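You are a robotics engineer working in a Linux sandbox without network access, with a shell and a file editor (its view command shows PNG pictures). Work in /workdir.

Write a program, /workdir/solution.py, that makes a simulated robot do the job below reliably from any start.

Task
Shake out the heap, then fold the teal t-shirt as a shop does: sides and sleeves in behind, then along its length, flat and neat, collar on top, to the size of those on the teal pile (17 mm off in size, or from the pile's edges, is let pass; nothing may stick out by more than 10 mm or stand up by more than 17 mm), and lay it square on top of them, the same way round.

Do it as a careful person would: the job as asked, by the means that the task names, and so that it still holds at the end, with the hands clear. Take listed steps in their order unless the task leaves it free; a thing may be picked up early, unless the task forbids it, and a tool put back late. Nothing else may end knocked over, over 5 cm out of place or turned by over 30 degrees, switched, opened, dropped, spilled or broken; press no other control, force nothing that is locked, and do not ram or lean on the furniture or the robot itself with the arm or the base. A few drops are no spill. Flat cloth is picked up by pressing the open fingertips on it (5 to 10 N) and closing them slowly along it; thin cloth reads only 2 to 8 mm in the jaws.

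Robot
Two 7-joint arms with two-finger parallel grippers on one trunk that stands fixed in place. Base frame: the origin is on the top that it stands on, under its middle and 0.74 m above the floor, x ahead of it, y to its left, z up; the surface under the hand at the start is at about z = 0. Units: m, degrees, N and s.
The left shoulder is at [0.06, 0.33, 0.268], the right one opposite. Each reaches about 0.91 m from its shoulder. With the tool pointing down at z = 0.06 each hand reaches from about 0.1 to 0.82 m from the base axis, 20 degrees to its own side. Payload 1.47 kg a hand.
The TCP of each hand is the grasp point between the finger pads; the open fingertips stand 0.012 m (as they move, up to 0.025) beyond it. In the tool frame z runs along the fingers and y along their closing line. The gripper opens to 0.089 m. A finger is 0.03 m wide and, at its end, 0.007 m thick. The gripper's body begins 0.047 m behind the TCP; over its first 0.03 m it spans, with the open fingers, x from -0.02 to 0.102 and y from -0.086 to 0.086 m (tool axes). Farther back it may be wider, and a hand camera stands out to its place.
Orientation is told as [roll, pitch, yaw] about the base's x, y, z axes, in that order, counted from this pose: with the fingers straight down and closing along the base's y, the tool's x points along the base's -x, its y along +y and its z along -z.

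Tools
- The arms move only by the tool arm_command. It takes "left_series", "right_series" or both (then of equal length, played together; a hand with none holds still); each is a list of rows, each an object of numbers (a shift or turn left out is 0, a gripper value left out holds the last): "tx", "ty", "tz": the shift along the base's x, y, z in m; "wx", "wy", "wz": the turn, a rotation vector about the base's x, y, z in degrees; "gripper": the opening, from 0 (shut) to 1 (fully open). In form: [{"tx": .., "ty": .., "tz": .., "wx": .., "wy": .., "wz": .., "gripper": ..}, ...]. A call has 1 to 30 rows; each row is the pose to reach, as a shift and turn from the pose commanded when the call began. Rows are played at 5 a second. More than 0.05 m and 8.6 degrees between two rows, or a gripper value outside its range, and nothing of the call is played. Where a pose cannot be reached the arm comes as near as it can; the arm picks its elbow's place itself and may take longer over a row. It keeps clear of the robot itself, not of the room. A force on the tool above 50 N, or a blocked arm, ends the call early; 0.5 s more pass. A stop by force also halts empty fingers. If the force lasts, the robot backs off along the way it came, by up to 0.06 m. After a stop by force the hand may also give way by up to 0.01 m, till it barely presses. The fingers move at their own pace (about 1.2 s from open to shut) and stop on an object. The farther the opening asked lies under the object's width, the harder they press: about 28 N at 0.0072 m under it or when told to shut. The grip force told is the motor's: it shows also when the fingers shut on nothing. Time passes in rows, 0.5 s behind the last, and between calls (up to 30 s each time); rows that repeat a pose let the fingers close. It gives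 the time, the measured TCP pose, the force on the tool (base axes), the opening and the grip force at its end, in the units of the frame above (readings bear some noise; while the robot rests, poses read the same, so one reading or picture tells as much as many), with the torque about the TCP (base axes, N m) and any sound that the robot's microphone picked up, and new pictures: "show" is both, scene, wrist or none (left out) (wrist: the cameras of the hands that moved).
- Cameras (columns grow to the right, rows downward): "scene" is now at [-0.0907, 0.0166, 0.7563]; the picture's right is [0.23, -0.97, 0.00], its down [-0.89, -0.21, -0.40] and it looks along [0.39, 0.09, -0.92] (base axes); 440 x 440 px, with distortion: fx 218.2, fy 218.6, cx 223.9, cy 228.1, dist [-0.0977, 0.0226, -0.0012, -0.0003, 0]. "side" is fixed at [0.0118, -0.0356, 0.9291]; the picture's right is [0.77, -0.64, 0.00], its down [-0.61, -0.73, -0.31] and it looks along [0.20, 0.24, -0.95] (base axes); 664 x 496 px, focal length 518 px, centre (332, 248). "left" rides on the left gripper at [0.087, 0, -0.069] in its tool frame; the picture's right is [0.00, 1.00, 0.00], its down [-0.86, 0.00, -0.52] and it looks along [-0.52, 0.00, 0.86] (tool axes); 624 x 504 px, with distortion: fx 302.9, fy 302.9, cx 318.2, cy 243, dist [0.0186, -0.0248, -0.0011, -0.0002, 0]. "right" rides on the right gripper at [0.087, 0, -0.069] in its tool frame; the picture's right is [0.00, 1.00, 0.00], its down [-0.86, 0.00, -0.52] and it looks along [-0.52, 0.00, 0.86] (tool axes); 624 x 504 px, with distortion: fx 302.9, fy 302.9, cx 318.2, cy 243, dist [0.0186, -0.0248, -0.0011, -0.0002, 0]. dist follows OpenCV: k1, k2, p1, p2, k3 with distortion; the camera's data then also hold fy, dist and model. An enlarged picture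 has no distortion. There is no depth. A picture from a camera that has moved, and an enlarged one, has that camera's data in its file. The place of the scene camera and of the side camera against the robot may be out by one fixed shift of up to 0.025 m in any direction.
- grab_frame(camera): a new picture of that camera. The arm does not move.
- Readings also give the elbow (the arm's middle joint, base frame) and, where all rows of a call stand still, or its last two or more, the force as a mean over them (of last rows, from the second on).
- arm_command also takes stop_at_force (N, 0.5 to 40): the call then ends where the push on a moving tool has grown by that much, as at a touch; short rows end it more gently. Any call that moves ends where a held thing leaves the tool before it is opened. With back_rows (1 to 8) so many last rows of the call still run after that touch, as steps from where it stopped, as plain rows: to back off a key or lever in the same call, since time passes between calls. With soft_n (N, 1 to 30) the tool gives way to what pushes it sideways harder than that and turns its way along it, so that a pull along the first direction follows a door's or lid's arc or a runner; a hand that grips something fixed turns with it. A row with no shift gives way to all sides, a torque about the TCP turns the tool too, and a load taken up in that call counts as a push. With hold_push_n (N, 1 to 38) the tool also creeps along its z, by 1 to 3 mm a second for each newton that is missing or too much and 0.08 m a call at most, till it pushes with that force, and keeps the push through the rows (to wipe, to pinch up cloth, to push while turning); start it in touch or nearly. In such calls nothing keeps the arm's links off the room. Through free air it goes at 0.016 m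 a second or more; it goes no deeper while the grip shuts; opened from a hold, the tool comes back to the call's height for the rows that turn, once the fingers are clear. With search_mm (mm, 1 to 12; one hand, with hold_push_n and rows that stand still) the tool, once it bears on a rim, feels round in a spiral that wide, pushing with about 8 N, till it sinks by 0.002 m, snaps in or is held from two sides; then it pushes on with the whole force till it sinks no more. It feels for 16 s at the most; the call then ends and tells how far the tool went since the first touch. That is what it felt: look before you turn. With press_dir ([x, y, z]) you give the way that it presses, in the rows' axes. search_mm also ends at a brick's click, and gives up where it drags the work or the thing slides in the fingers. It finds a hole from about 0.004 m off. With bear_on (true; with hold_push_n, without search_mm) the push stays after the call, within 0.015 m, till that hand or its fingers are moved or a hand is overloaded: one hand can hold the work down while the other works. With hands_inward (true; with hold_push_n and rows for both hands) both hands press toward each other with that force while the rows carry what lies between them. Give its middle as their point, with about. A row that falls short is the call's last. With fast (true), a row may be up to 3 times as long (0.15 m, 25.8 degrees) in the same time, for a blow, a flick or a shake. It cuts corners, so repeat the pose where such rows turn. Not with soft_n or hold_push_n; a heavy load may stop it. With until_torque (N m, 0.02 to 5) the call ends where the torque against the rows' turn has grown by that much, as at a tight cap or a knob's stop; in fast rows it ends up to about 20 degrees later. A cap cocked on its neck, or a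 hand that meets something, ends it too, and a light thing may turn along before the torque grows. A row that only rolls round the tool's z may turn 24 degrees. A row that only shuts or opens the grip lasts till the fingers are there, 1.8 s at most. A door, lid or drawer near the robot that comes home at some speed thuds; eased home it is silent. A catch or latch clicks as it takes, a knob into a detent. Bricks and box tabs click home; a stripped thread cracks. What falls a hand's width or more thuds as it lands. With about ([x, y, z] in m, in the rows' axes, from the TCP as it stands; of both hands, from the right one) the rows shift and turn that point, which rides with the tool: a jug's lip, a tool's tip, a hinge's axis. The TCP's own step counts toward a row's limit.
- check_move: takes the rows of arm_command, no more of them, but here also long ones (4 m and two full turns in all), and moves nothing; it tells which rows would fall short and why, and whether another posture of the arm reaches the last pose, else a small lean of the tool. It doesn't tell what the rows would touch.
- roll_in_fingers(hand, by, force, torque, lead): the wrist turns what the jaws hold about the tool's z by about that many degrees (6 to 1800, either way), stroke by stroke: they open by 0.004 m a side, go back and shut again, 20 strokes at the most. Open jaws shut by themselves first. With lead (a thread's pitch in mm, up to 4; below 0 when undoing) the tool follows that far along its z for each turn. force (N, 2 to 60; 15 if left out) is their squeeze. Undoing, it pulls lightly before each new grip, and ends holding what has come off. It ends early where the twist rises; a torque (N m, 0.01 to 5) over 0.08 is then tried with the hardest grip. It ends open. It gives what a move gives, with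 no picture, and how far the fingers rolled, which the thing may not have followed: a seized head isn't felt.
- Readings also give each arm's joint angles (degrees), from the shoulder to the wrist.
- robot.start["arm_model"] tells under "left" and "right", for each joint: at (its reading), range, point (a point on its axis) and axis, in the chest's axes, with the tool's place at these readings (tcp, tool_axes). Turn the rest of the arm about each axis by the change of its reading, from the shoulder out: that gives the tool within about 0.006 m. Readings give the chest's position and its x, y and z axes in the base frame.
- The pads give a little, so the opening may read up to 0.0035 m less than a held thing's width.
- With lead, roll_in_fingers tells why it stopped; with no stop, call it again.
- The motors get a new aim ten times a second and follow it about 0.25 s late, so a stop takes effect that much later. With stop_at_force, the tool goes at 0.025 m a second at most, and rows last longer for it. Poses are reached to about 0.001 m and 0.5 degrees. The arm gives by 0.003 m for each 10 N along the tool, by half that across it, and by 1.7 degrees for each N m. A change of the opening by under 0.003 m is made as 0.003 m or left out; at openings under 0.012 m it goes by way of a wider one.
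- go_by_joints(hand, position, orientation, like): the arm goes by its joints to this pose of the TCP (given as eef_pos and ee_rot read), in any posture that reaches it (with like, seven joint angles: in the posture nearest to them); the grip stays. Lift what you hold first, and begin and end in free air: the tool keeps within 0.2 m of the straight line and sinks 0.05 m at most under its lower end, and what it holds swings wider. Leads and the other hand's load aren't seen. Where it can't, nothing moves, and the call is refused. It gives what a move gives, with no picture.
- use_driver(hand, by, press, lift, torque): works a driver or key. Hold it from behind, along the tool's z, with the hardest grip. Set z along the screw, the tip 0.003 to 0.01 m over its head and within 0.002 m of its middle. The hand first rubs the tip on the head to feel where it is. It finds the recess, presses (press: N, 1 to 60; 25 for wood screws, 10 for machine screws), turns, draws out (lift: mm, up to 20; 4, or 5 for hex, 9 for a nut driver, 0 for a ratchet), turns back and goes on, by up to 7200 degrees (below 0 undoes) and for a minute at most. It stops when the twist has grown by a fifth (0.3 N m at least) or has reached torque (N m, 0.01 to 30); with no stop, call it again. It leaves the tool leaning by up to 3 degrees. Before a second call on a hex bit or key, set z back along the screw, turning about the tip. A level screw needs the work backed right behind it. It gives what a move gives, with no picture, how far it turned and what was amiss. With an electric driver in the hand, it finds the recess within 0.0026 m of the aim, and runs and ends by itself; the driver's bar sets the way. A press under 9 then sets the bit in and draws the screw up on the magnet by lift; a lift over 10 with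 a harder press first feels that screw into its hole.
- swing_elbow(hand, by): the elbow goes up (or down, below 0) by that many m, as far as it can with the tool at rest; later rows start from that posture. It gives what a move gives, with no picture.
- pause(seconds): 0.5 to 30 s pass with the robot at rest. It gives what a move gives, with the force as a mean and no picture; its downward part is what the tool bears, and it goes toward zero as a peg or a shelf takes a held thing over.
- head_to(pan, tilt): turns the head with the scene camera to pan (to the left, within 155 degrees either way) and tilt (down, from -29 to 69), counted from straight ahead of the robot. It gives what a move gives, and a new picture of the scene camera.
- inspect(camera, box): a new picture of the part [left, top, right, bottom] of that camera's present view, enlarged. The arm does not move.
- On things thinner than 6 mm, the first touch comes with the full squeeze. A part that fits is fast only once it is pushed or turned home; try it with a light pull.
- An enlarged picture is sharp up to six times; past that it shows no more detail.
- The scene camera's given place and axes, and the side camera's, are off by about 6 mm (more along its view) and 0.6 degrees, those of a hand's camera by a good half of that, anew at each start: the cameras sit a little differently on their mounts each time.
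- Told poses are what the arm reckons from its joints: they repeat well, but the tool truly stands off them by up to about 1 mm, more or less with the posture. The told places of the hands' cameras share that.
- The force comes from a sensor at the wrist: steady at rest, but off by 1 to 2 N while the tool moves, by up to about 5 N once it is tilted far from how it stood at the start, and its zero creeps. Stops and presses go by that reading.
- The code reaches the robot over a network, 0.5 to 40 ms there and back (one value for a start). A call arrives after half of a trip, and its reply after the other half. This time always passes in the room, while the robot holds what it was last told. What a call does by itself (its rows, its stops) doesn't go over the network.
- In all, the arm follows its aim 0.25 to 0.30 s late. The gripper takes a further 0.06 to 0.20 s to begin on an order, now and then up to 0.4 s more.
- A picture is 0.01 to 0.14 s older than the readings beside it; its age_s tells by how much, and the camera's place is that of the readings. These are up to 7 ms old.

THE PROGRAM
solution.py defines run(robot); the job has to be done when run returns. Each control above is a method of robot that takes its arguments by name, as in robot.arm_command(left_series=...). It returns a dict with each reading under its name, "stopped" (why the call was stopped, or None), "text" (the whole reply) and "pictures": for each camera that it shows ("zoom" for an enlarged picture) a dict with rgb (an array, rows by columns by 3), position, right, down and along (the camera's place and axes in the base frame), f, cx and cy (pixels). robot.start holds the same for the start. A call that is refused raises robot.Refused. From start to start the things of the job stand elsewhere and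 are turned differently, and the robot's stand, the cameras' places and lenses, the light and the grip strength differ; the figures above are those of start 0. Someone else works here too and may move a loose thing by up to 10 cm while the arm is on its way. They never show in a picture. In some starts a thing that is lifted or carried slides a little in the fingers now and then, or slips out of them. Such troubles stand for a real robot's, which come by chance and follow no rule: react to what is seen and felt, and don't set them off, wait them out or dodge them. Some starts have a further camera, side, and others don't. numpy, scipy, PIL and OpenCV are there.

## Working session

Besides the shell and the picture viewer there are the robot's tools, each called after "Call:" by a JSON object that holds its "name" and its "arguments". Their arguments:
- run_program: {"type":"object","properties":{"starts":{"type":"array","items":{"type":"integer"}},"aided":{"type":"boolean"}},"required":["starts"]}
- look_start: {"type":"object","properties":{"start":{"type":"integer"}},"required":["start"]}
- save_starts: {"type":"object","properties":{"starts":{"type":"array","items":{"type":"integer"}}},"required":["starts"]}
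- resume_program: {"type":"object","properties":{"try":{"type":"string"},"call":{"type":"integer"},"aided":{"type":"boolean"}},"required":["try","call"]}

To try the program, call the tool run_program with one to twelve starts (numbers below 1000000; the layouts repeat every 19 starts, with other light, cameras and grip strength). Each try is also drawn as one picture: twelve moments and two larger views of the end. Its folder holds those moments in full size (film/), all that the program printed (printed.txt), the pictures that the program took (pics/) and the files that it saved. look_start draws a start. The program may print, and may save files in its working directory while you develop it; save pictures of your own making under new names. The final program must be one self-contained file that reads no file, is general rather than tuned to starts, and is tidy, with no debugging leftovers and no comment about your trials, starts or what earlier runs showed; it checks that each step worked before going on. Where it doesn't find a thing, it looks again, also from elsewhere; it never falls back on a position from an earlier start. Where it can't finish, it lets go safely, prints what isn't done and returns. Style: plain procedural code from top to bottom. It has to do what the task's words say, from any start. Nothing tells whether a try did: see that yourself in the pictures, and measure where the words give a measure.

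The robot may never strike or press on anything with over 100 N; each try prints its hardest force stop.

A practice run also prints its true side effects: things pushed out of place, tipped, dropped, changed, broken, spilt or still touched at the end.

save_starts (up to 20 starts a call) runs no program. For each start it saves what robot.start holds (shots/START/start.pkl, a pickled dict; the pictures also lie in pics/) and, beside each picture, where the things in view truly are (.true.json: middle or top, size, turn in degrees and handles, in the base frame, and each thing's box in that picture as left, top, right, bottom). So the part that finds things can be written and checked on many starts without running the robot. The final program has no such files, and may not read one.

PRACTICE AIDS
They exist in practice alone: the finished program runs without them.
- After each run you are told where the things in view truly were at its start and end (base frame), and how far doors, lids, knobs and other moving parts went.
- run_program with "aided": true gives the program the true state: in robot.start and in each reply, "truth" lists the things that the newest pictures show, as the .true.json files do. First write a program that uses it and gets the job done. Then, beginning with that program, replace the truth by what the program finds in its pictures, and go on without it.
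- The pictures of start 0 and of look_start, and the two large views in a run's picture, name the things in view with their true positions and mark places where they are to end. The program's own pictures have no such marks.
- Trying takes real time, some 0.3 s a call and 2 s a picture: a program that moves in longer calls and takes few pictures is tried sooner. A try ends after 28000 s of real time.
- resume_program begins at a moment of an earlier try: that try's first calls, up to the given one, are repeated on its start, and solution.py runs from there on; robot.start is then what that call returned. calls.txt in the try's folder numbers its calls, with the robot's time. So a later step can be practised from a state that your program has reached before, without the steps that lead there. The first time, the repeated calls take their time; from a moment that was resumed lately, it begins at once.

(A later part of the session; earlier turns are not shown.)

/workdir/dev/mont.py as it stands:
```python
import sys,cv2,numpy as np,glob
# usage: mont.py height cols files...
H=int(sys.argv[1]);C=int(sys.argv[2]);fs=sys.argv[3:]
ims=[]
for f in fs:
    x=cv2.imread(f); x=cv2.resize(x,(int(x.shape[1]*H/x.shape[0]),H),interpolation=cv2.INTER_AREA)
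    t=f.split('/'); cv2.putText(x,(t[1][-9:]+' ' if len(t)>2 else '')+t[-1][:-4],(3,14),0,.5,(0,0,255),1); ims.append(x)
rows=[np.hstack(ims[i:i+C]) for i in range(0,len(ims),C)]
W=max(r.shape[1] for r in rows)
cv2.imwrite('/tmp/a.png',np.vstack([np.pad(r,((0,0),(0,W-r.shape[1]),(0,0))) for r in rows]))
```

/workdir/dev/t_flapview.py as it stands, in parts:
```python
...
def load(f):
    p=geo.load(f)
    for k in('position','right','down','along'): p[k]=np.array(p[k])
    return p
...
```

View /tmp/a.png

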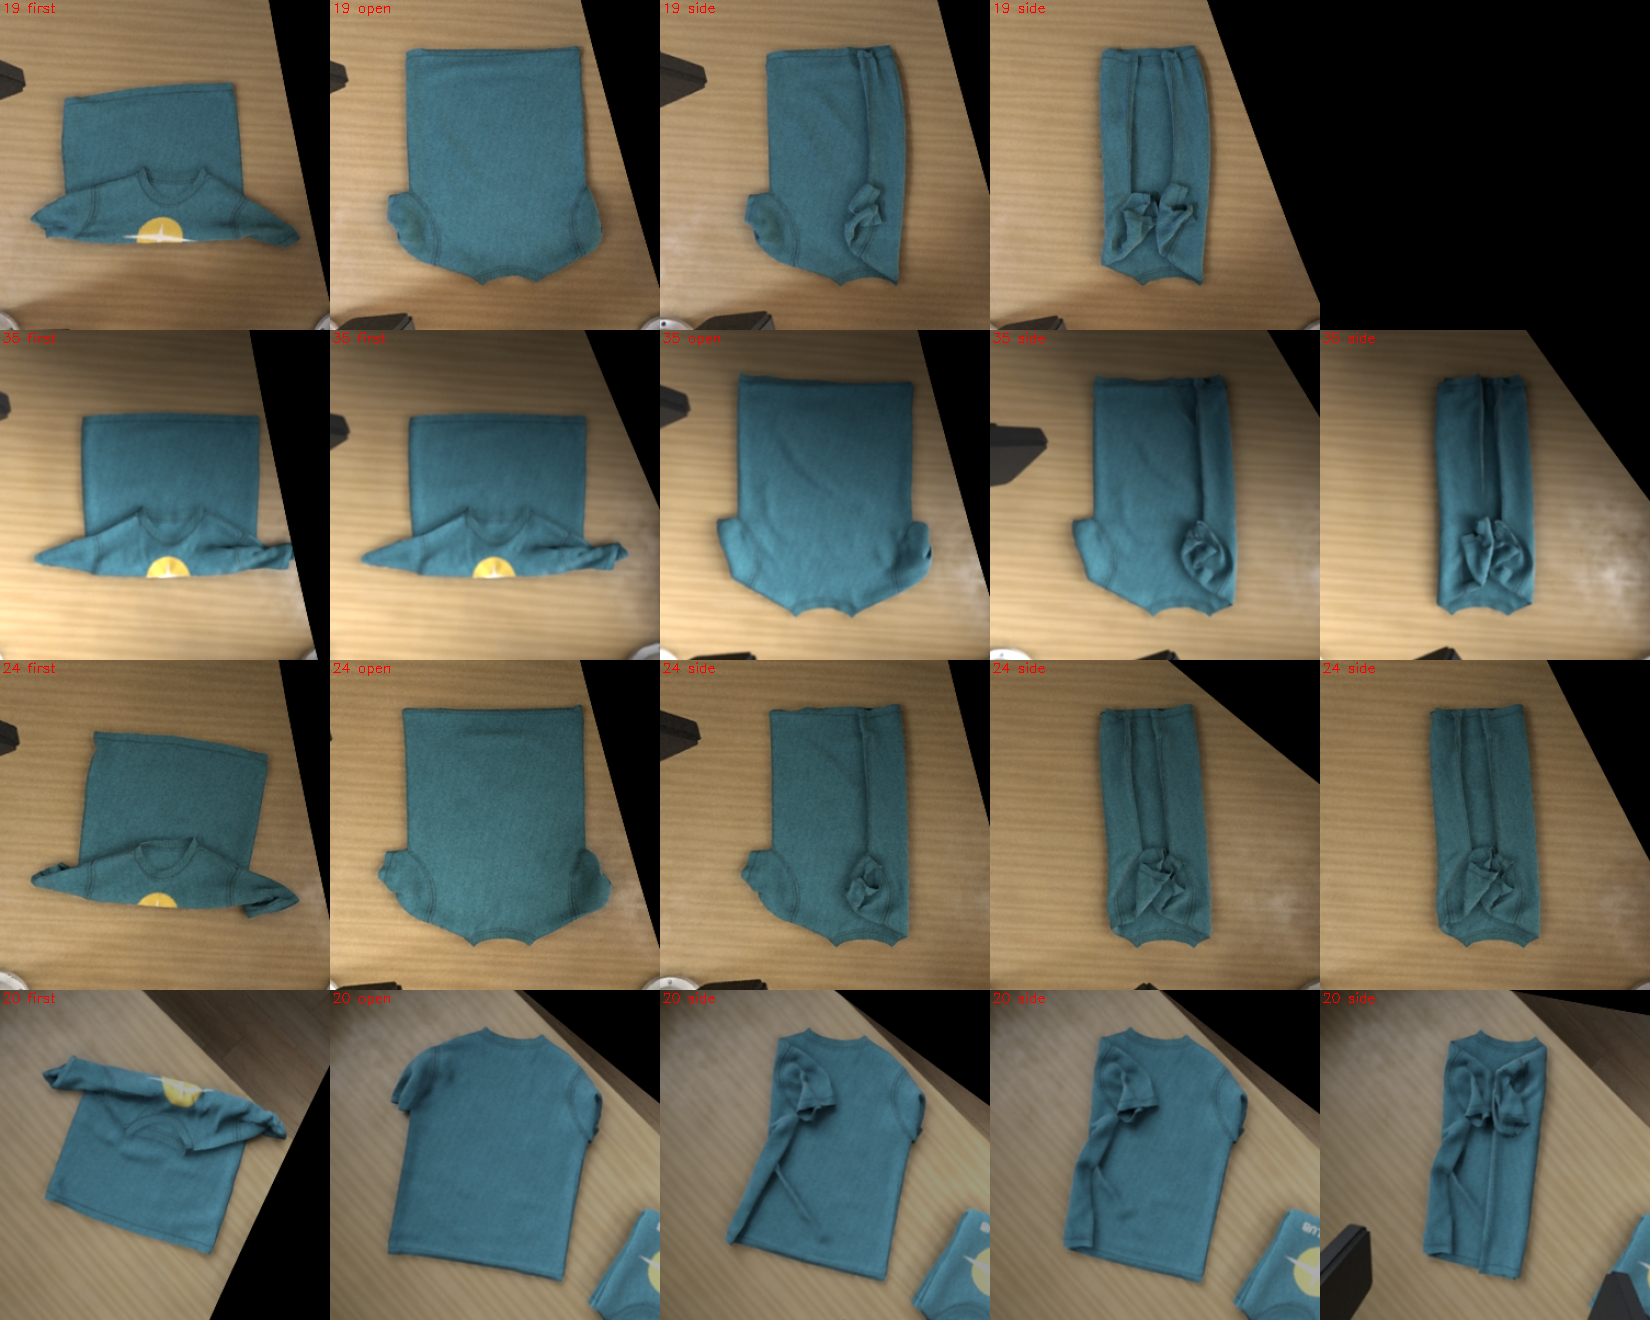

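```bash
cd /workdir && for s in 35 24; do echo "=== $s"; sed -n '/^== fold_sides/,/^== fold_length/p' runs/031_start$s/log.txt | grep -v truth | sed 's/q\[[^]]*\]//g' | cut -c1-170; done; for s in 19 35 24 20; do echo "$s: $(grep -c elbow runs/031_start$s/log.txt) elbow lines; $(awk '{print $4}' runs/031_start$s/calls.txt | sort | uniq -c | tr '\n' ' ')"; done; sed -n '/^== carry/,/^== neaten/p' runs/031_start19/log.txt | cut -c1-170
```

```text
=== 35
== fold_sides 132.1
open -180 [0.605 0.006] width 0.316 lengths [0.405 0.402] 0.426 sleeves [0.194 0.194] area 0.1335
side 0.092 [0.068 0.066 0.066 0.064 0.088 0.102 0.083] 0.102
turn over: room 0.025 {'left': ([0.285, -0.183, 0.001, 0.0, 0.0, 0.0], [0.285, 0.017, 0.012, 0.0, 0.0, 0.0]), 'right': ([0.583, -0.148, 0.001, 0.0, 0.0, 0.0], [0.583, -0.
   press {'l': (4.4, 0.001), 'r': (4.1, 0.001)}
   press {'l': (6.0, -0.0004), 'r': (6.0, -0.0006)}
pinched t 144.0 | l [0.285, -0.183, 0.028] F5.5 gap 0.0019  | r [0.584, -0.147, 0.028] F5.6 gap 0.0019 
over t 146.7 | l [0.284, -0.008, 0.038] F0.6 gap 0.0019  | r [0.583, -0.036, 0.033] F1.2 gap 0.0019 
side 0.092 [-0.007 -0.001  0.003  0.007  0.009  0.011  0.009] 0.011
side 0.084 [0.07  0.072 0.072 0.07  0.108 0.091 0.071] 0.108
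turn over: room 0.025 {'right': ([0.314, 0.188, 0.001, 0.0, 0.0, 0.0], [0.314, -0.015, 0.012, 0.0, 0.0, 0.0]), 'left': ([0.595, 0.154, 0.001, 0.0, 0.0, 0.0], [0.595, 0.01
   press {'r': (6.1, 0.001), 'l': (4.3, 0.001)}
   press {'r': (6.4, 0.0005), 'l': (5.5, -0.0005)}
pinched t 166.9 | r [0.316, 0.189, 0.029] F6.7 gap 0.0037  | l [0.596, 0.152, 0.027] F6.5 gap 0.0065 
over t 169.7 | r [0.315, 0.01, 0.038] F2.2 gap 0.0037  | l [0.595, 0.037, 0.033] F1.2 gap 0.0031 
side 0.084 [-0.022 -0.02  -0.02  -0.026 -0.028 -0.026 -0.026] -0.02
== fold_length 176.1
=== 24
== fold_sides 108.2
open -178 [ 0.605 -0.004] width 0.322 lengths [0.409 0.4  ] 0.428 sleeves [0.205 0.216] area 0.1379
side 0.092 [0.071 0.068 0.068 0.068 0.073 0.112 0.098] 0.113
turn over: room 0.024 {'left': ([0.287, -0.21, 0.001, 1.5, 0.0, 0.0], [0.281, 0.007, 0.012, 1.5, 0.0, 0.0]), 'right': ([0.589, -0.162, 0.001, 1.5, 0.0, 0.0], [0.585, -0.0
   press {'l': (7.5, 0.001), 'r': (3.7, 0.001)}
   press {'l': (7.4, 0.0013), 'r': (5.3, -0.0008)}
   press {'l': (7.4, 0.0015), 'r': (7.0, -0.0018)}
pinched t 119.7 | l [0.288, -0.212, 0.029] F5.8 gap 0.0032  | r [0.59, -0.16, 0.027] F6.0 gap 0.0025 
over t 122.8 | l [0.282, -0.018, 0.037] F1.4 gap 0.0032  | r [0.586, -0.043, 0.033] F1.0 gap 0.0025 
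      elbow left 129.0 [0.119 0.127] [0.113 0.097]
      elbow left 130.8 [0.002 0.003] [0.113 0.097]
side 0.092 [-0.01  -0.007 -0.005 -0.005 -0.005 -0.006 -0.007] -0.004
side 0.098 [0.057 0.057 0.057 0.058 0.104 0.095 0.064] 0.117
turn over: room 0.024 {'right': ([0.307, 0.195, 0.001, 1.5, 0.0, 0.0], [0.313, -0.029, 0.012, 1.5, 0.0, 0.0]), 'left': ([0.586, 0.145, 0.001, 1.5, 0.0, 0.0], [0.589, 0.02
   press {'r': (4.9, 0.001), 'l': (4.3, 0.001)}
   press {'r': (6.7, -0.0002), 'l': (4.8, -0.0005)}
   press {'r': (6.7, -0.0003), 'l': (6.8, -0.0017)}
pinched t 142.7 | r [0.309, 0.196, 0.028] F6.1 gap 0.0025  | l [0.588, 0.143, 0.027] F6.7 gap 0.0025 
over t 145.7 | r [0.314, -0.003, 0.037] F1.6 gap 0.0025  | l [0.589, 0.052, 0.033] F0.5 gap 0.0025 
side 0.098 [-0.01  -0.008 -0.009 -0.014 -0.016 -0.014 -0.013] -0.007
== fold_length 152.0
19: 10 elbow lines;      86 arm_command       6 go_by_joints      18 grab_frame       3 head_to       1 inspect 
35: 32 elbow lines;     108 arm_command      18 go_by_joints      20 grab_frame       4 head_to       2 inspect 
24: 46 elbow lines;     126 arm_command      24 go_by_joints      29 grab_frame       3 head_to       1 inspect       1 swing_elbow 
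20: 22 elbow lines;     125 arm_command      12 go_by_joints      27 grab_frame       4 head_to       2 inspect       2 swing_elbow 
== carry 219.6
carry 0.019 {'left': ([0.426, 0.061, 0.001, 84.5, -0.479, -4.977], [0.262, 0.491, 0.047, 74.693, -1.32, -4.823]), 'right': ([0.412, -0.082, 0.001, 84.5, 2.396, 24.885], [
   press {'l': (9.8, 0.001), 'r': (8.6, 0.001)}
   press {'l': (8.1, 0.0028), 'r': (7.5, 0.0022)}
pinched t 228.3 | l [0.428, 0.054, 0.033] F8.7 gap 0.0039 q[-3, 21, 37, 133, -17, 28, 131] | r [0.414, -0.078, 0.036] F10.5 gap 0.0084 q[44, 11, -11, 142, 67, 23, -113]
down t 237.3 | l [0.287, 0.48, 0.075] F8.8 gap 0.0036 q[-38, -19, 3, 164, 7, 38, 33] | r [0.252, 0.343, 0.081] F7.5 gap 0.0084 q[78, 40, -4, 95, 6, 19, -4]
== neaten 242.7
```

```bash
cd /workdir && for s in 19 35 24 20; do echo "=== $s"; sed -n '/^== fold_sides/,/^== fetch/p' runs/031_start$s/log.txt | grep "truth {" | uniq | sed "s/.*'corners': //; s/'lies_open[^,]*,//" | cut -c1-170; done; python3 dev/mont.py 520 4 runs/031_start19/m*side.png runs/031_start35/m*side.png
```

```text
=== 19
[[0.237, 0.148, 0.007], [0.245, -0.188, 0.013], [0.612, -0.156, 0.002], [0.6, 0.157, 0.002]], 'top_z': 0.032,  'neck': [0.193, -0.034, 0.002]}
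[[0.183, -0.092, 0.008], [0.624, -0.079, 0.006], [0.605, 0.148, 0.002], [0.251, 0.151, 0.009]], 'top_z': 0.032,  'neck': [0.196, -0.04, 0.002]}
[[0.223, 0.09, 0.005], [0.185, -0.09, 0.006], [0.625, -0.078, 0.006], [0.61, 0.091, 0.003]], 'top_z': 0.034,  'neck': [0.198, -0.037, 0.002]}
[[0.232, 0.091, 0.003], [0.198, -0.091, 0.005], [0.423, -0.108, 0.008], [0.419, 0.089, 0.02]], 'top_z': 0.038,  'neck': [0.209, -0.037, 0.002]}
[[0.197, -0.09, 0.004], [0.424, -0.109, 0.009], [0.422, 0.09, 0.016], [0.234, 0.094, 0.003]], 'top_z': 0.033,  'neck': [0.209, -0.036, 0.002]}
=== 35
[[0.255, -0.163, 0.014], [0.6, -0.146, 0.008], [0.619, 0.165, 0.013], [0.251, 0.179, 0.006]], 'top_z': 0.032,  'neck': [0.195, 0.012, 0.003]}
[[0.25, 0.177, 0.007], [0.204, -0.08, 0.008], [0.621, -0.059, 0.012], [0.618, 0.162, 0.002]], 'top_z': 0.037,  'neck': [0.199, 0.006, 0.003]}
[[0.204, 0.073, 0.005], [0.207, -0.092, 0.008], [0.622, -0.072, 0.011], [0.617, 0.062, 0.01]], 'top_z': 0.04,  'neck': [0.201, -0.006, 0.003]}
[[0.214, 0.075, 0.005], [0.224, -0.096, 0.012], [0.426, -0.092, 0.013], [0.416, 0.072, 0.026]], 'top_z': 0.043,  'neck': [0.212, -0.005, 0.004]}
[[0.214, 0.075, 0.005], [0.219, -0.091, 0.007], [0.427, -0.091, 0.013], [0.424, 0.07, 0.009]], 'top_z': 0.035,  'neck': [0.212, -0.004, 0.003]}
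=== 24
[[0.236, 0.148, 0.01], [0.255, -0.206, 0.015], [0.607, -0.164, 0.009], [0.605, 0.156, 0.003]], 'top_z': 0.034,  'neck': [0.187, -0.02, 0.003]}
[[0.249, 0.155, 0.01], [0.195, -0.099, 0.005], [0.613, -0.086, 0.004], [0.608, 0.148, 0.002]], 'top_z': 0.031,  'neck': [0.189, -0.021, 0.003]}
[[0.203, 0.052, 0.004], [0.198, -0.115, 0.005], [0.618, -0.084, 0.004], [0.602, 0.082, 0.014]], 'top_z': 0.037,  'neck': [0.193, -0.036, 0.002]}
[[0.215, 0.057, 0.008], [0.212, -0.118, 0.005], [0.419, -0.107, 0.016], [0.405, 0.07, 0.014]], 'top_z': 0.037,  'neck': [0.204, -0.038, 0.002]}
[[0.216, 0.06, 0.007], [0.213, -0.115, 0.002], [0.422, -0.107, 0.01], [0.406, 0.068, 0.008]], 'top_z': 0.036,  'neck': [0.204, -0.038, 0.002]}
=== 20
[[0.634, 0.111, 0.004], [0.675, 0.405, 0.008], [0.311, 0.47, 0.009], [0.26, 0.157, 0.009]], 'top_z': 0.034,  'neck': [0.702, 0.243, 0.002]}
[[0.624, 0.105, 0.002], [0.703, 0.343, 0.003], [0.334, 0.442, 0.009], [0.261, 0.159, 0.009]], 'top_z': 0.034,  'neck': [0.701, 0.245, 0.002]}
[[0.623, 0.105, 0.003], [0.703, 0.343, 0.003], [0.324, 0.415, 0.003], [0.259, 0.169, 0.01]], 'top_z': 0.035,  'neck': [0.701, 0.245, 0.002]}
[[0.696, 0.187, 0.002], [0.704, 0.353, 0.004], [0.319, 0.407, 0.002], [0.278, 0.233, 0.012]], 'top_z': 0.036,  'neck': [0.704, 0.256, 0.002]}
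[[0.685, 0.183, 0.003], [0.698, 0.352, 0.011], [0.507, 0.392, 0.026], [0.474, 0.21, 0.013]], 'top_z': 0.045,  'neck': [0.695, 0.249, 0.002]}
[[0.685, 0.183, 0.003], [0.702, 0.346, 0.004], [0.494, 0.385, 0.012], [0.473, 0.211, 0.012]], 'top_z': 0.038,  'neck': [0.695, 0.249, 0.002]}
```

View /tmp/a.png

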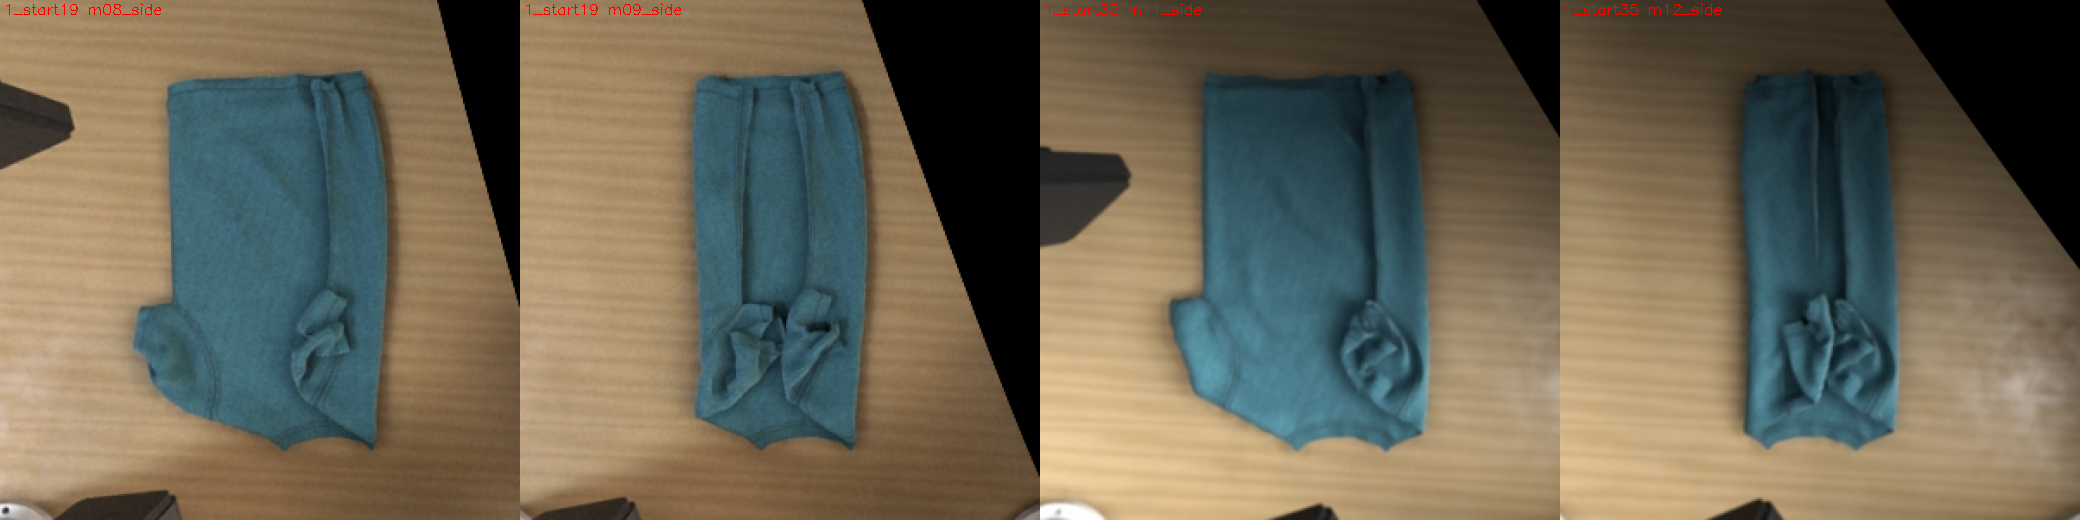

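```bash
cd /workdir && sed -n '/^== put_back/,$p' runs/031_start20/log.txt | grep -v truth | cut -c1-520; tail -n 12 runs/031_start20/calls.txt; ls runs/031_start20/film | tail -n 4; python3 - <<'E'
import pickle,numpy as np
g={}; exec(open('/workdir/solution.py').read(),g)
from scipy.spatial.transform import Rotation as Rot
for k in range(0,19,3):
    s=pickle.load(open(f'/workdir/shots/{k}/start.pkl','rb'))
    for h in ('left',):
        p=np.array(s[h+'_eef_pos']); R=Rot.from_euler('xyz',s[h+'_ee_rot'],degrees=True).as_matrix()@g['DOWN']; c=s['pictures'][h]
        print(k,h,np.round(R.T@(c['position']-p),4),np.round(R.T@c['along'],3),c['f'],c['cx'],c['cy'])
E
```

```text
== put_back 322.6
astray 0.049 [0.023 0.041] -9
push left 0.026 [ 0.264 -0.016] 10 [0.333, 0.137, -0.009, 55.289, -5.694, -8.22] 322.6
      elbow left 341.6 [0.111 0.125 0.139] [0.031 0.015 0.003]
      elbow left 343.2 [0.001 0.008 0.017] [0.029 0.031 0.032]
clutter 43 [-0.12 -0.17] [-0.07 -0.1 ]
   travel room -0.055 2
   >> 354.9 right hand out of reach, approached as far as the arm can: row 21 (row 21: the arm would meet the other arm; short by 0.046 m and 7.0 degrees) / the left forearm leant on something, up to 108 N / stopped in row 21 (left hand): the arm was blocked (forearm on something outside); the commanded pose is [([-0.0519, 0.428, 0.526], [0.3844, 0.4963, 0.2269]), ([0.1351, -0.1809, 0.515], [0.1094, 0.2885, 0.3177])]
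!! Halt an arm was stopped
      elbow left 354.9 [0.144 0.144 0.144] [-0.029 -0.028 -0.027]
      refused it found no way there; nothing moved
      refused it found no way there; nothing moved
      elbow left 355.8 [0.144 0.144 0.144] [-0.029 -0.028 -0.027]
   >> 357.2 the left forearm leant on something, up to 11 N 
   >> 361.6 the left forearm leant on something, up to 30 N 
   >> 362.8 the left forearm leant on something, up to 11 N 
end t 362.8 | l [0.377, 0.513, 0.225] F-0.1 gap 0.0888 q[24, -35, -47, 140, -29, 64, 24] | r [0.424, -0.349, 0.226] F0.2 gap 0.0888 q[0, -24, -1, 141, -1, 57, 0]
161 338.9 s grab_frame
162 341.6 s arm_command
163 343.2 s go_by_joints
164 344.8 s arm_command
165 344.8 s grab_frame
166 348.9 s arm_command
167 348.9 s grab_frame
168 354.9 s arm_command
169 355.8 s swing_elbow
170 357.2 s arm_command
171 361.6 s arm_command
172 362.8 s arm_command
08_205s.png
09_244s.png
10_310s.png
11_363s.png
0 left [ 0.0864  0.0002 -0.0702] [-0.518 -0.002  0.855] 302.9 318.2 243.0
3 left [ 0.0869  0.0002 -0.0703] [-0.516  0.     0.857] 302.9 318.2 243.0
6 left [ 0.0873 -0.     -0.0701] [-0.517 -0.     0.856] 302.9 318.2 243.0
9 left [ 0.0865 -0.0002 -0.07  ] [-0.518 -0.     0.855] 302.9 318.2 243.0
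12 left [ 0.0863 -0.0002 -0.0698] [-0.518  0.001  0.855] 302.9 318.2 243.0
15 left [ 0.0871 -0.0001 -0.0703] [-0.516 -0.001  0.857] 302.9 318.2 243.0
18 left [ 0.0864 -0.0002 -0.0699] [-0.518 -0.     0.855] 302.9 318.2 243.0
```

```bash
cd /workdir && wc -l src/*.py && cat mk.sh
```

```text
   204 src/a_body.py
   357 src/b_motion.py
   217 src/c_see.py
   833 src/d_job.py
     9 src/t.py
    60 src/t_flap.py
    38 src/t_ik.py
    63 src/t_push.py
    36 src/t_push2.py
    81 src/x_debug.py
   229 src/x_first.py
    65 src/x_see.py
  2192 total
cat src/a_body.py src/b_motion.py src/c_see.py src/d_job.py src/x_debug.py src/${1:-t}.py > solution.py
```

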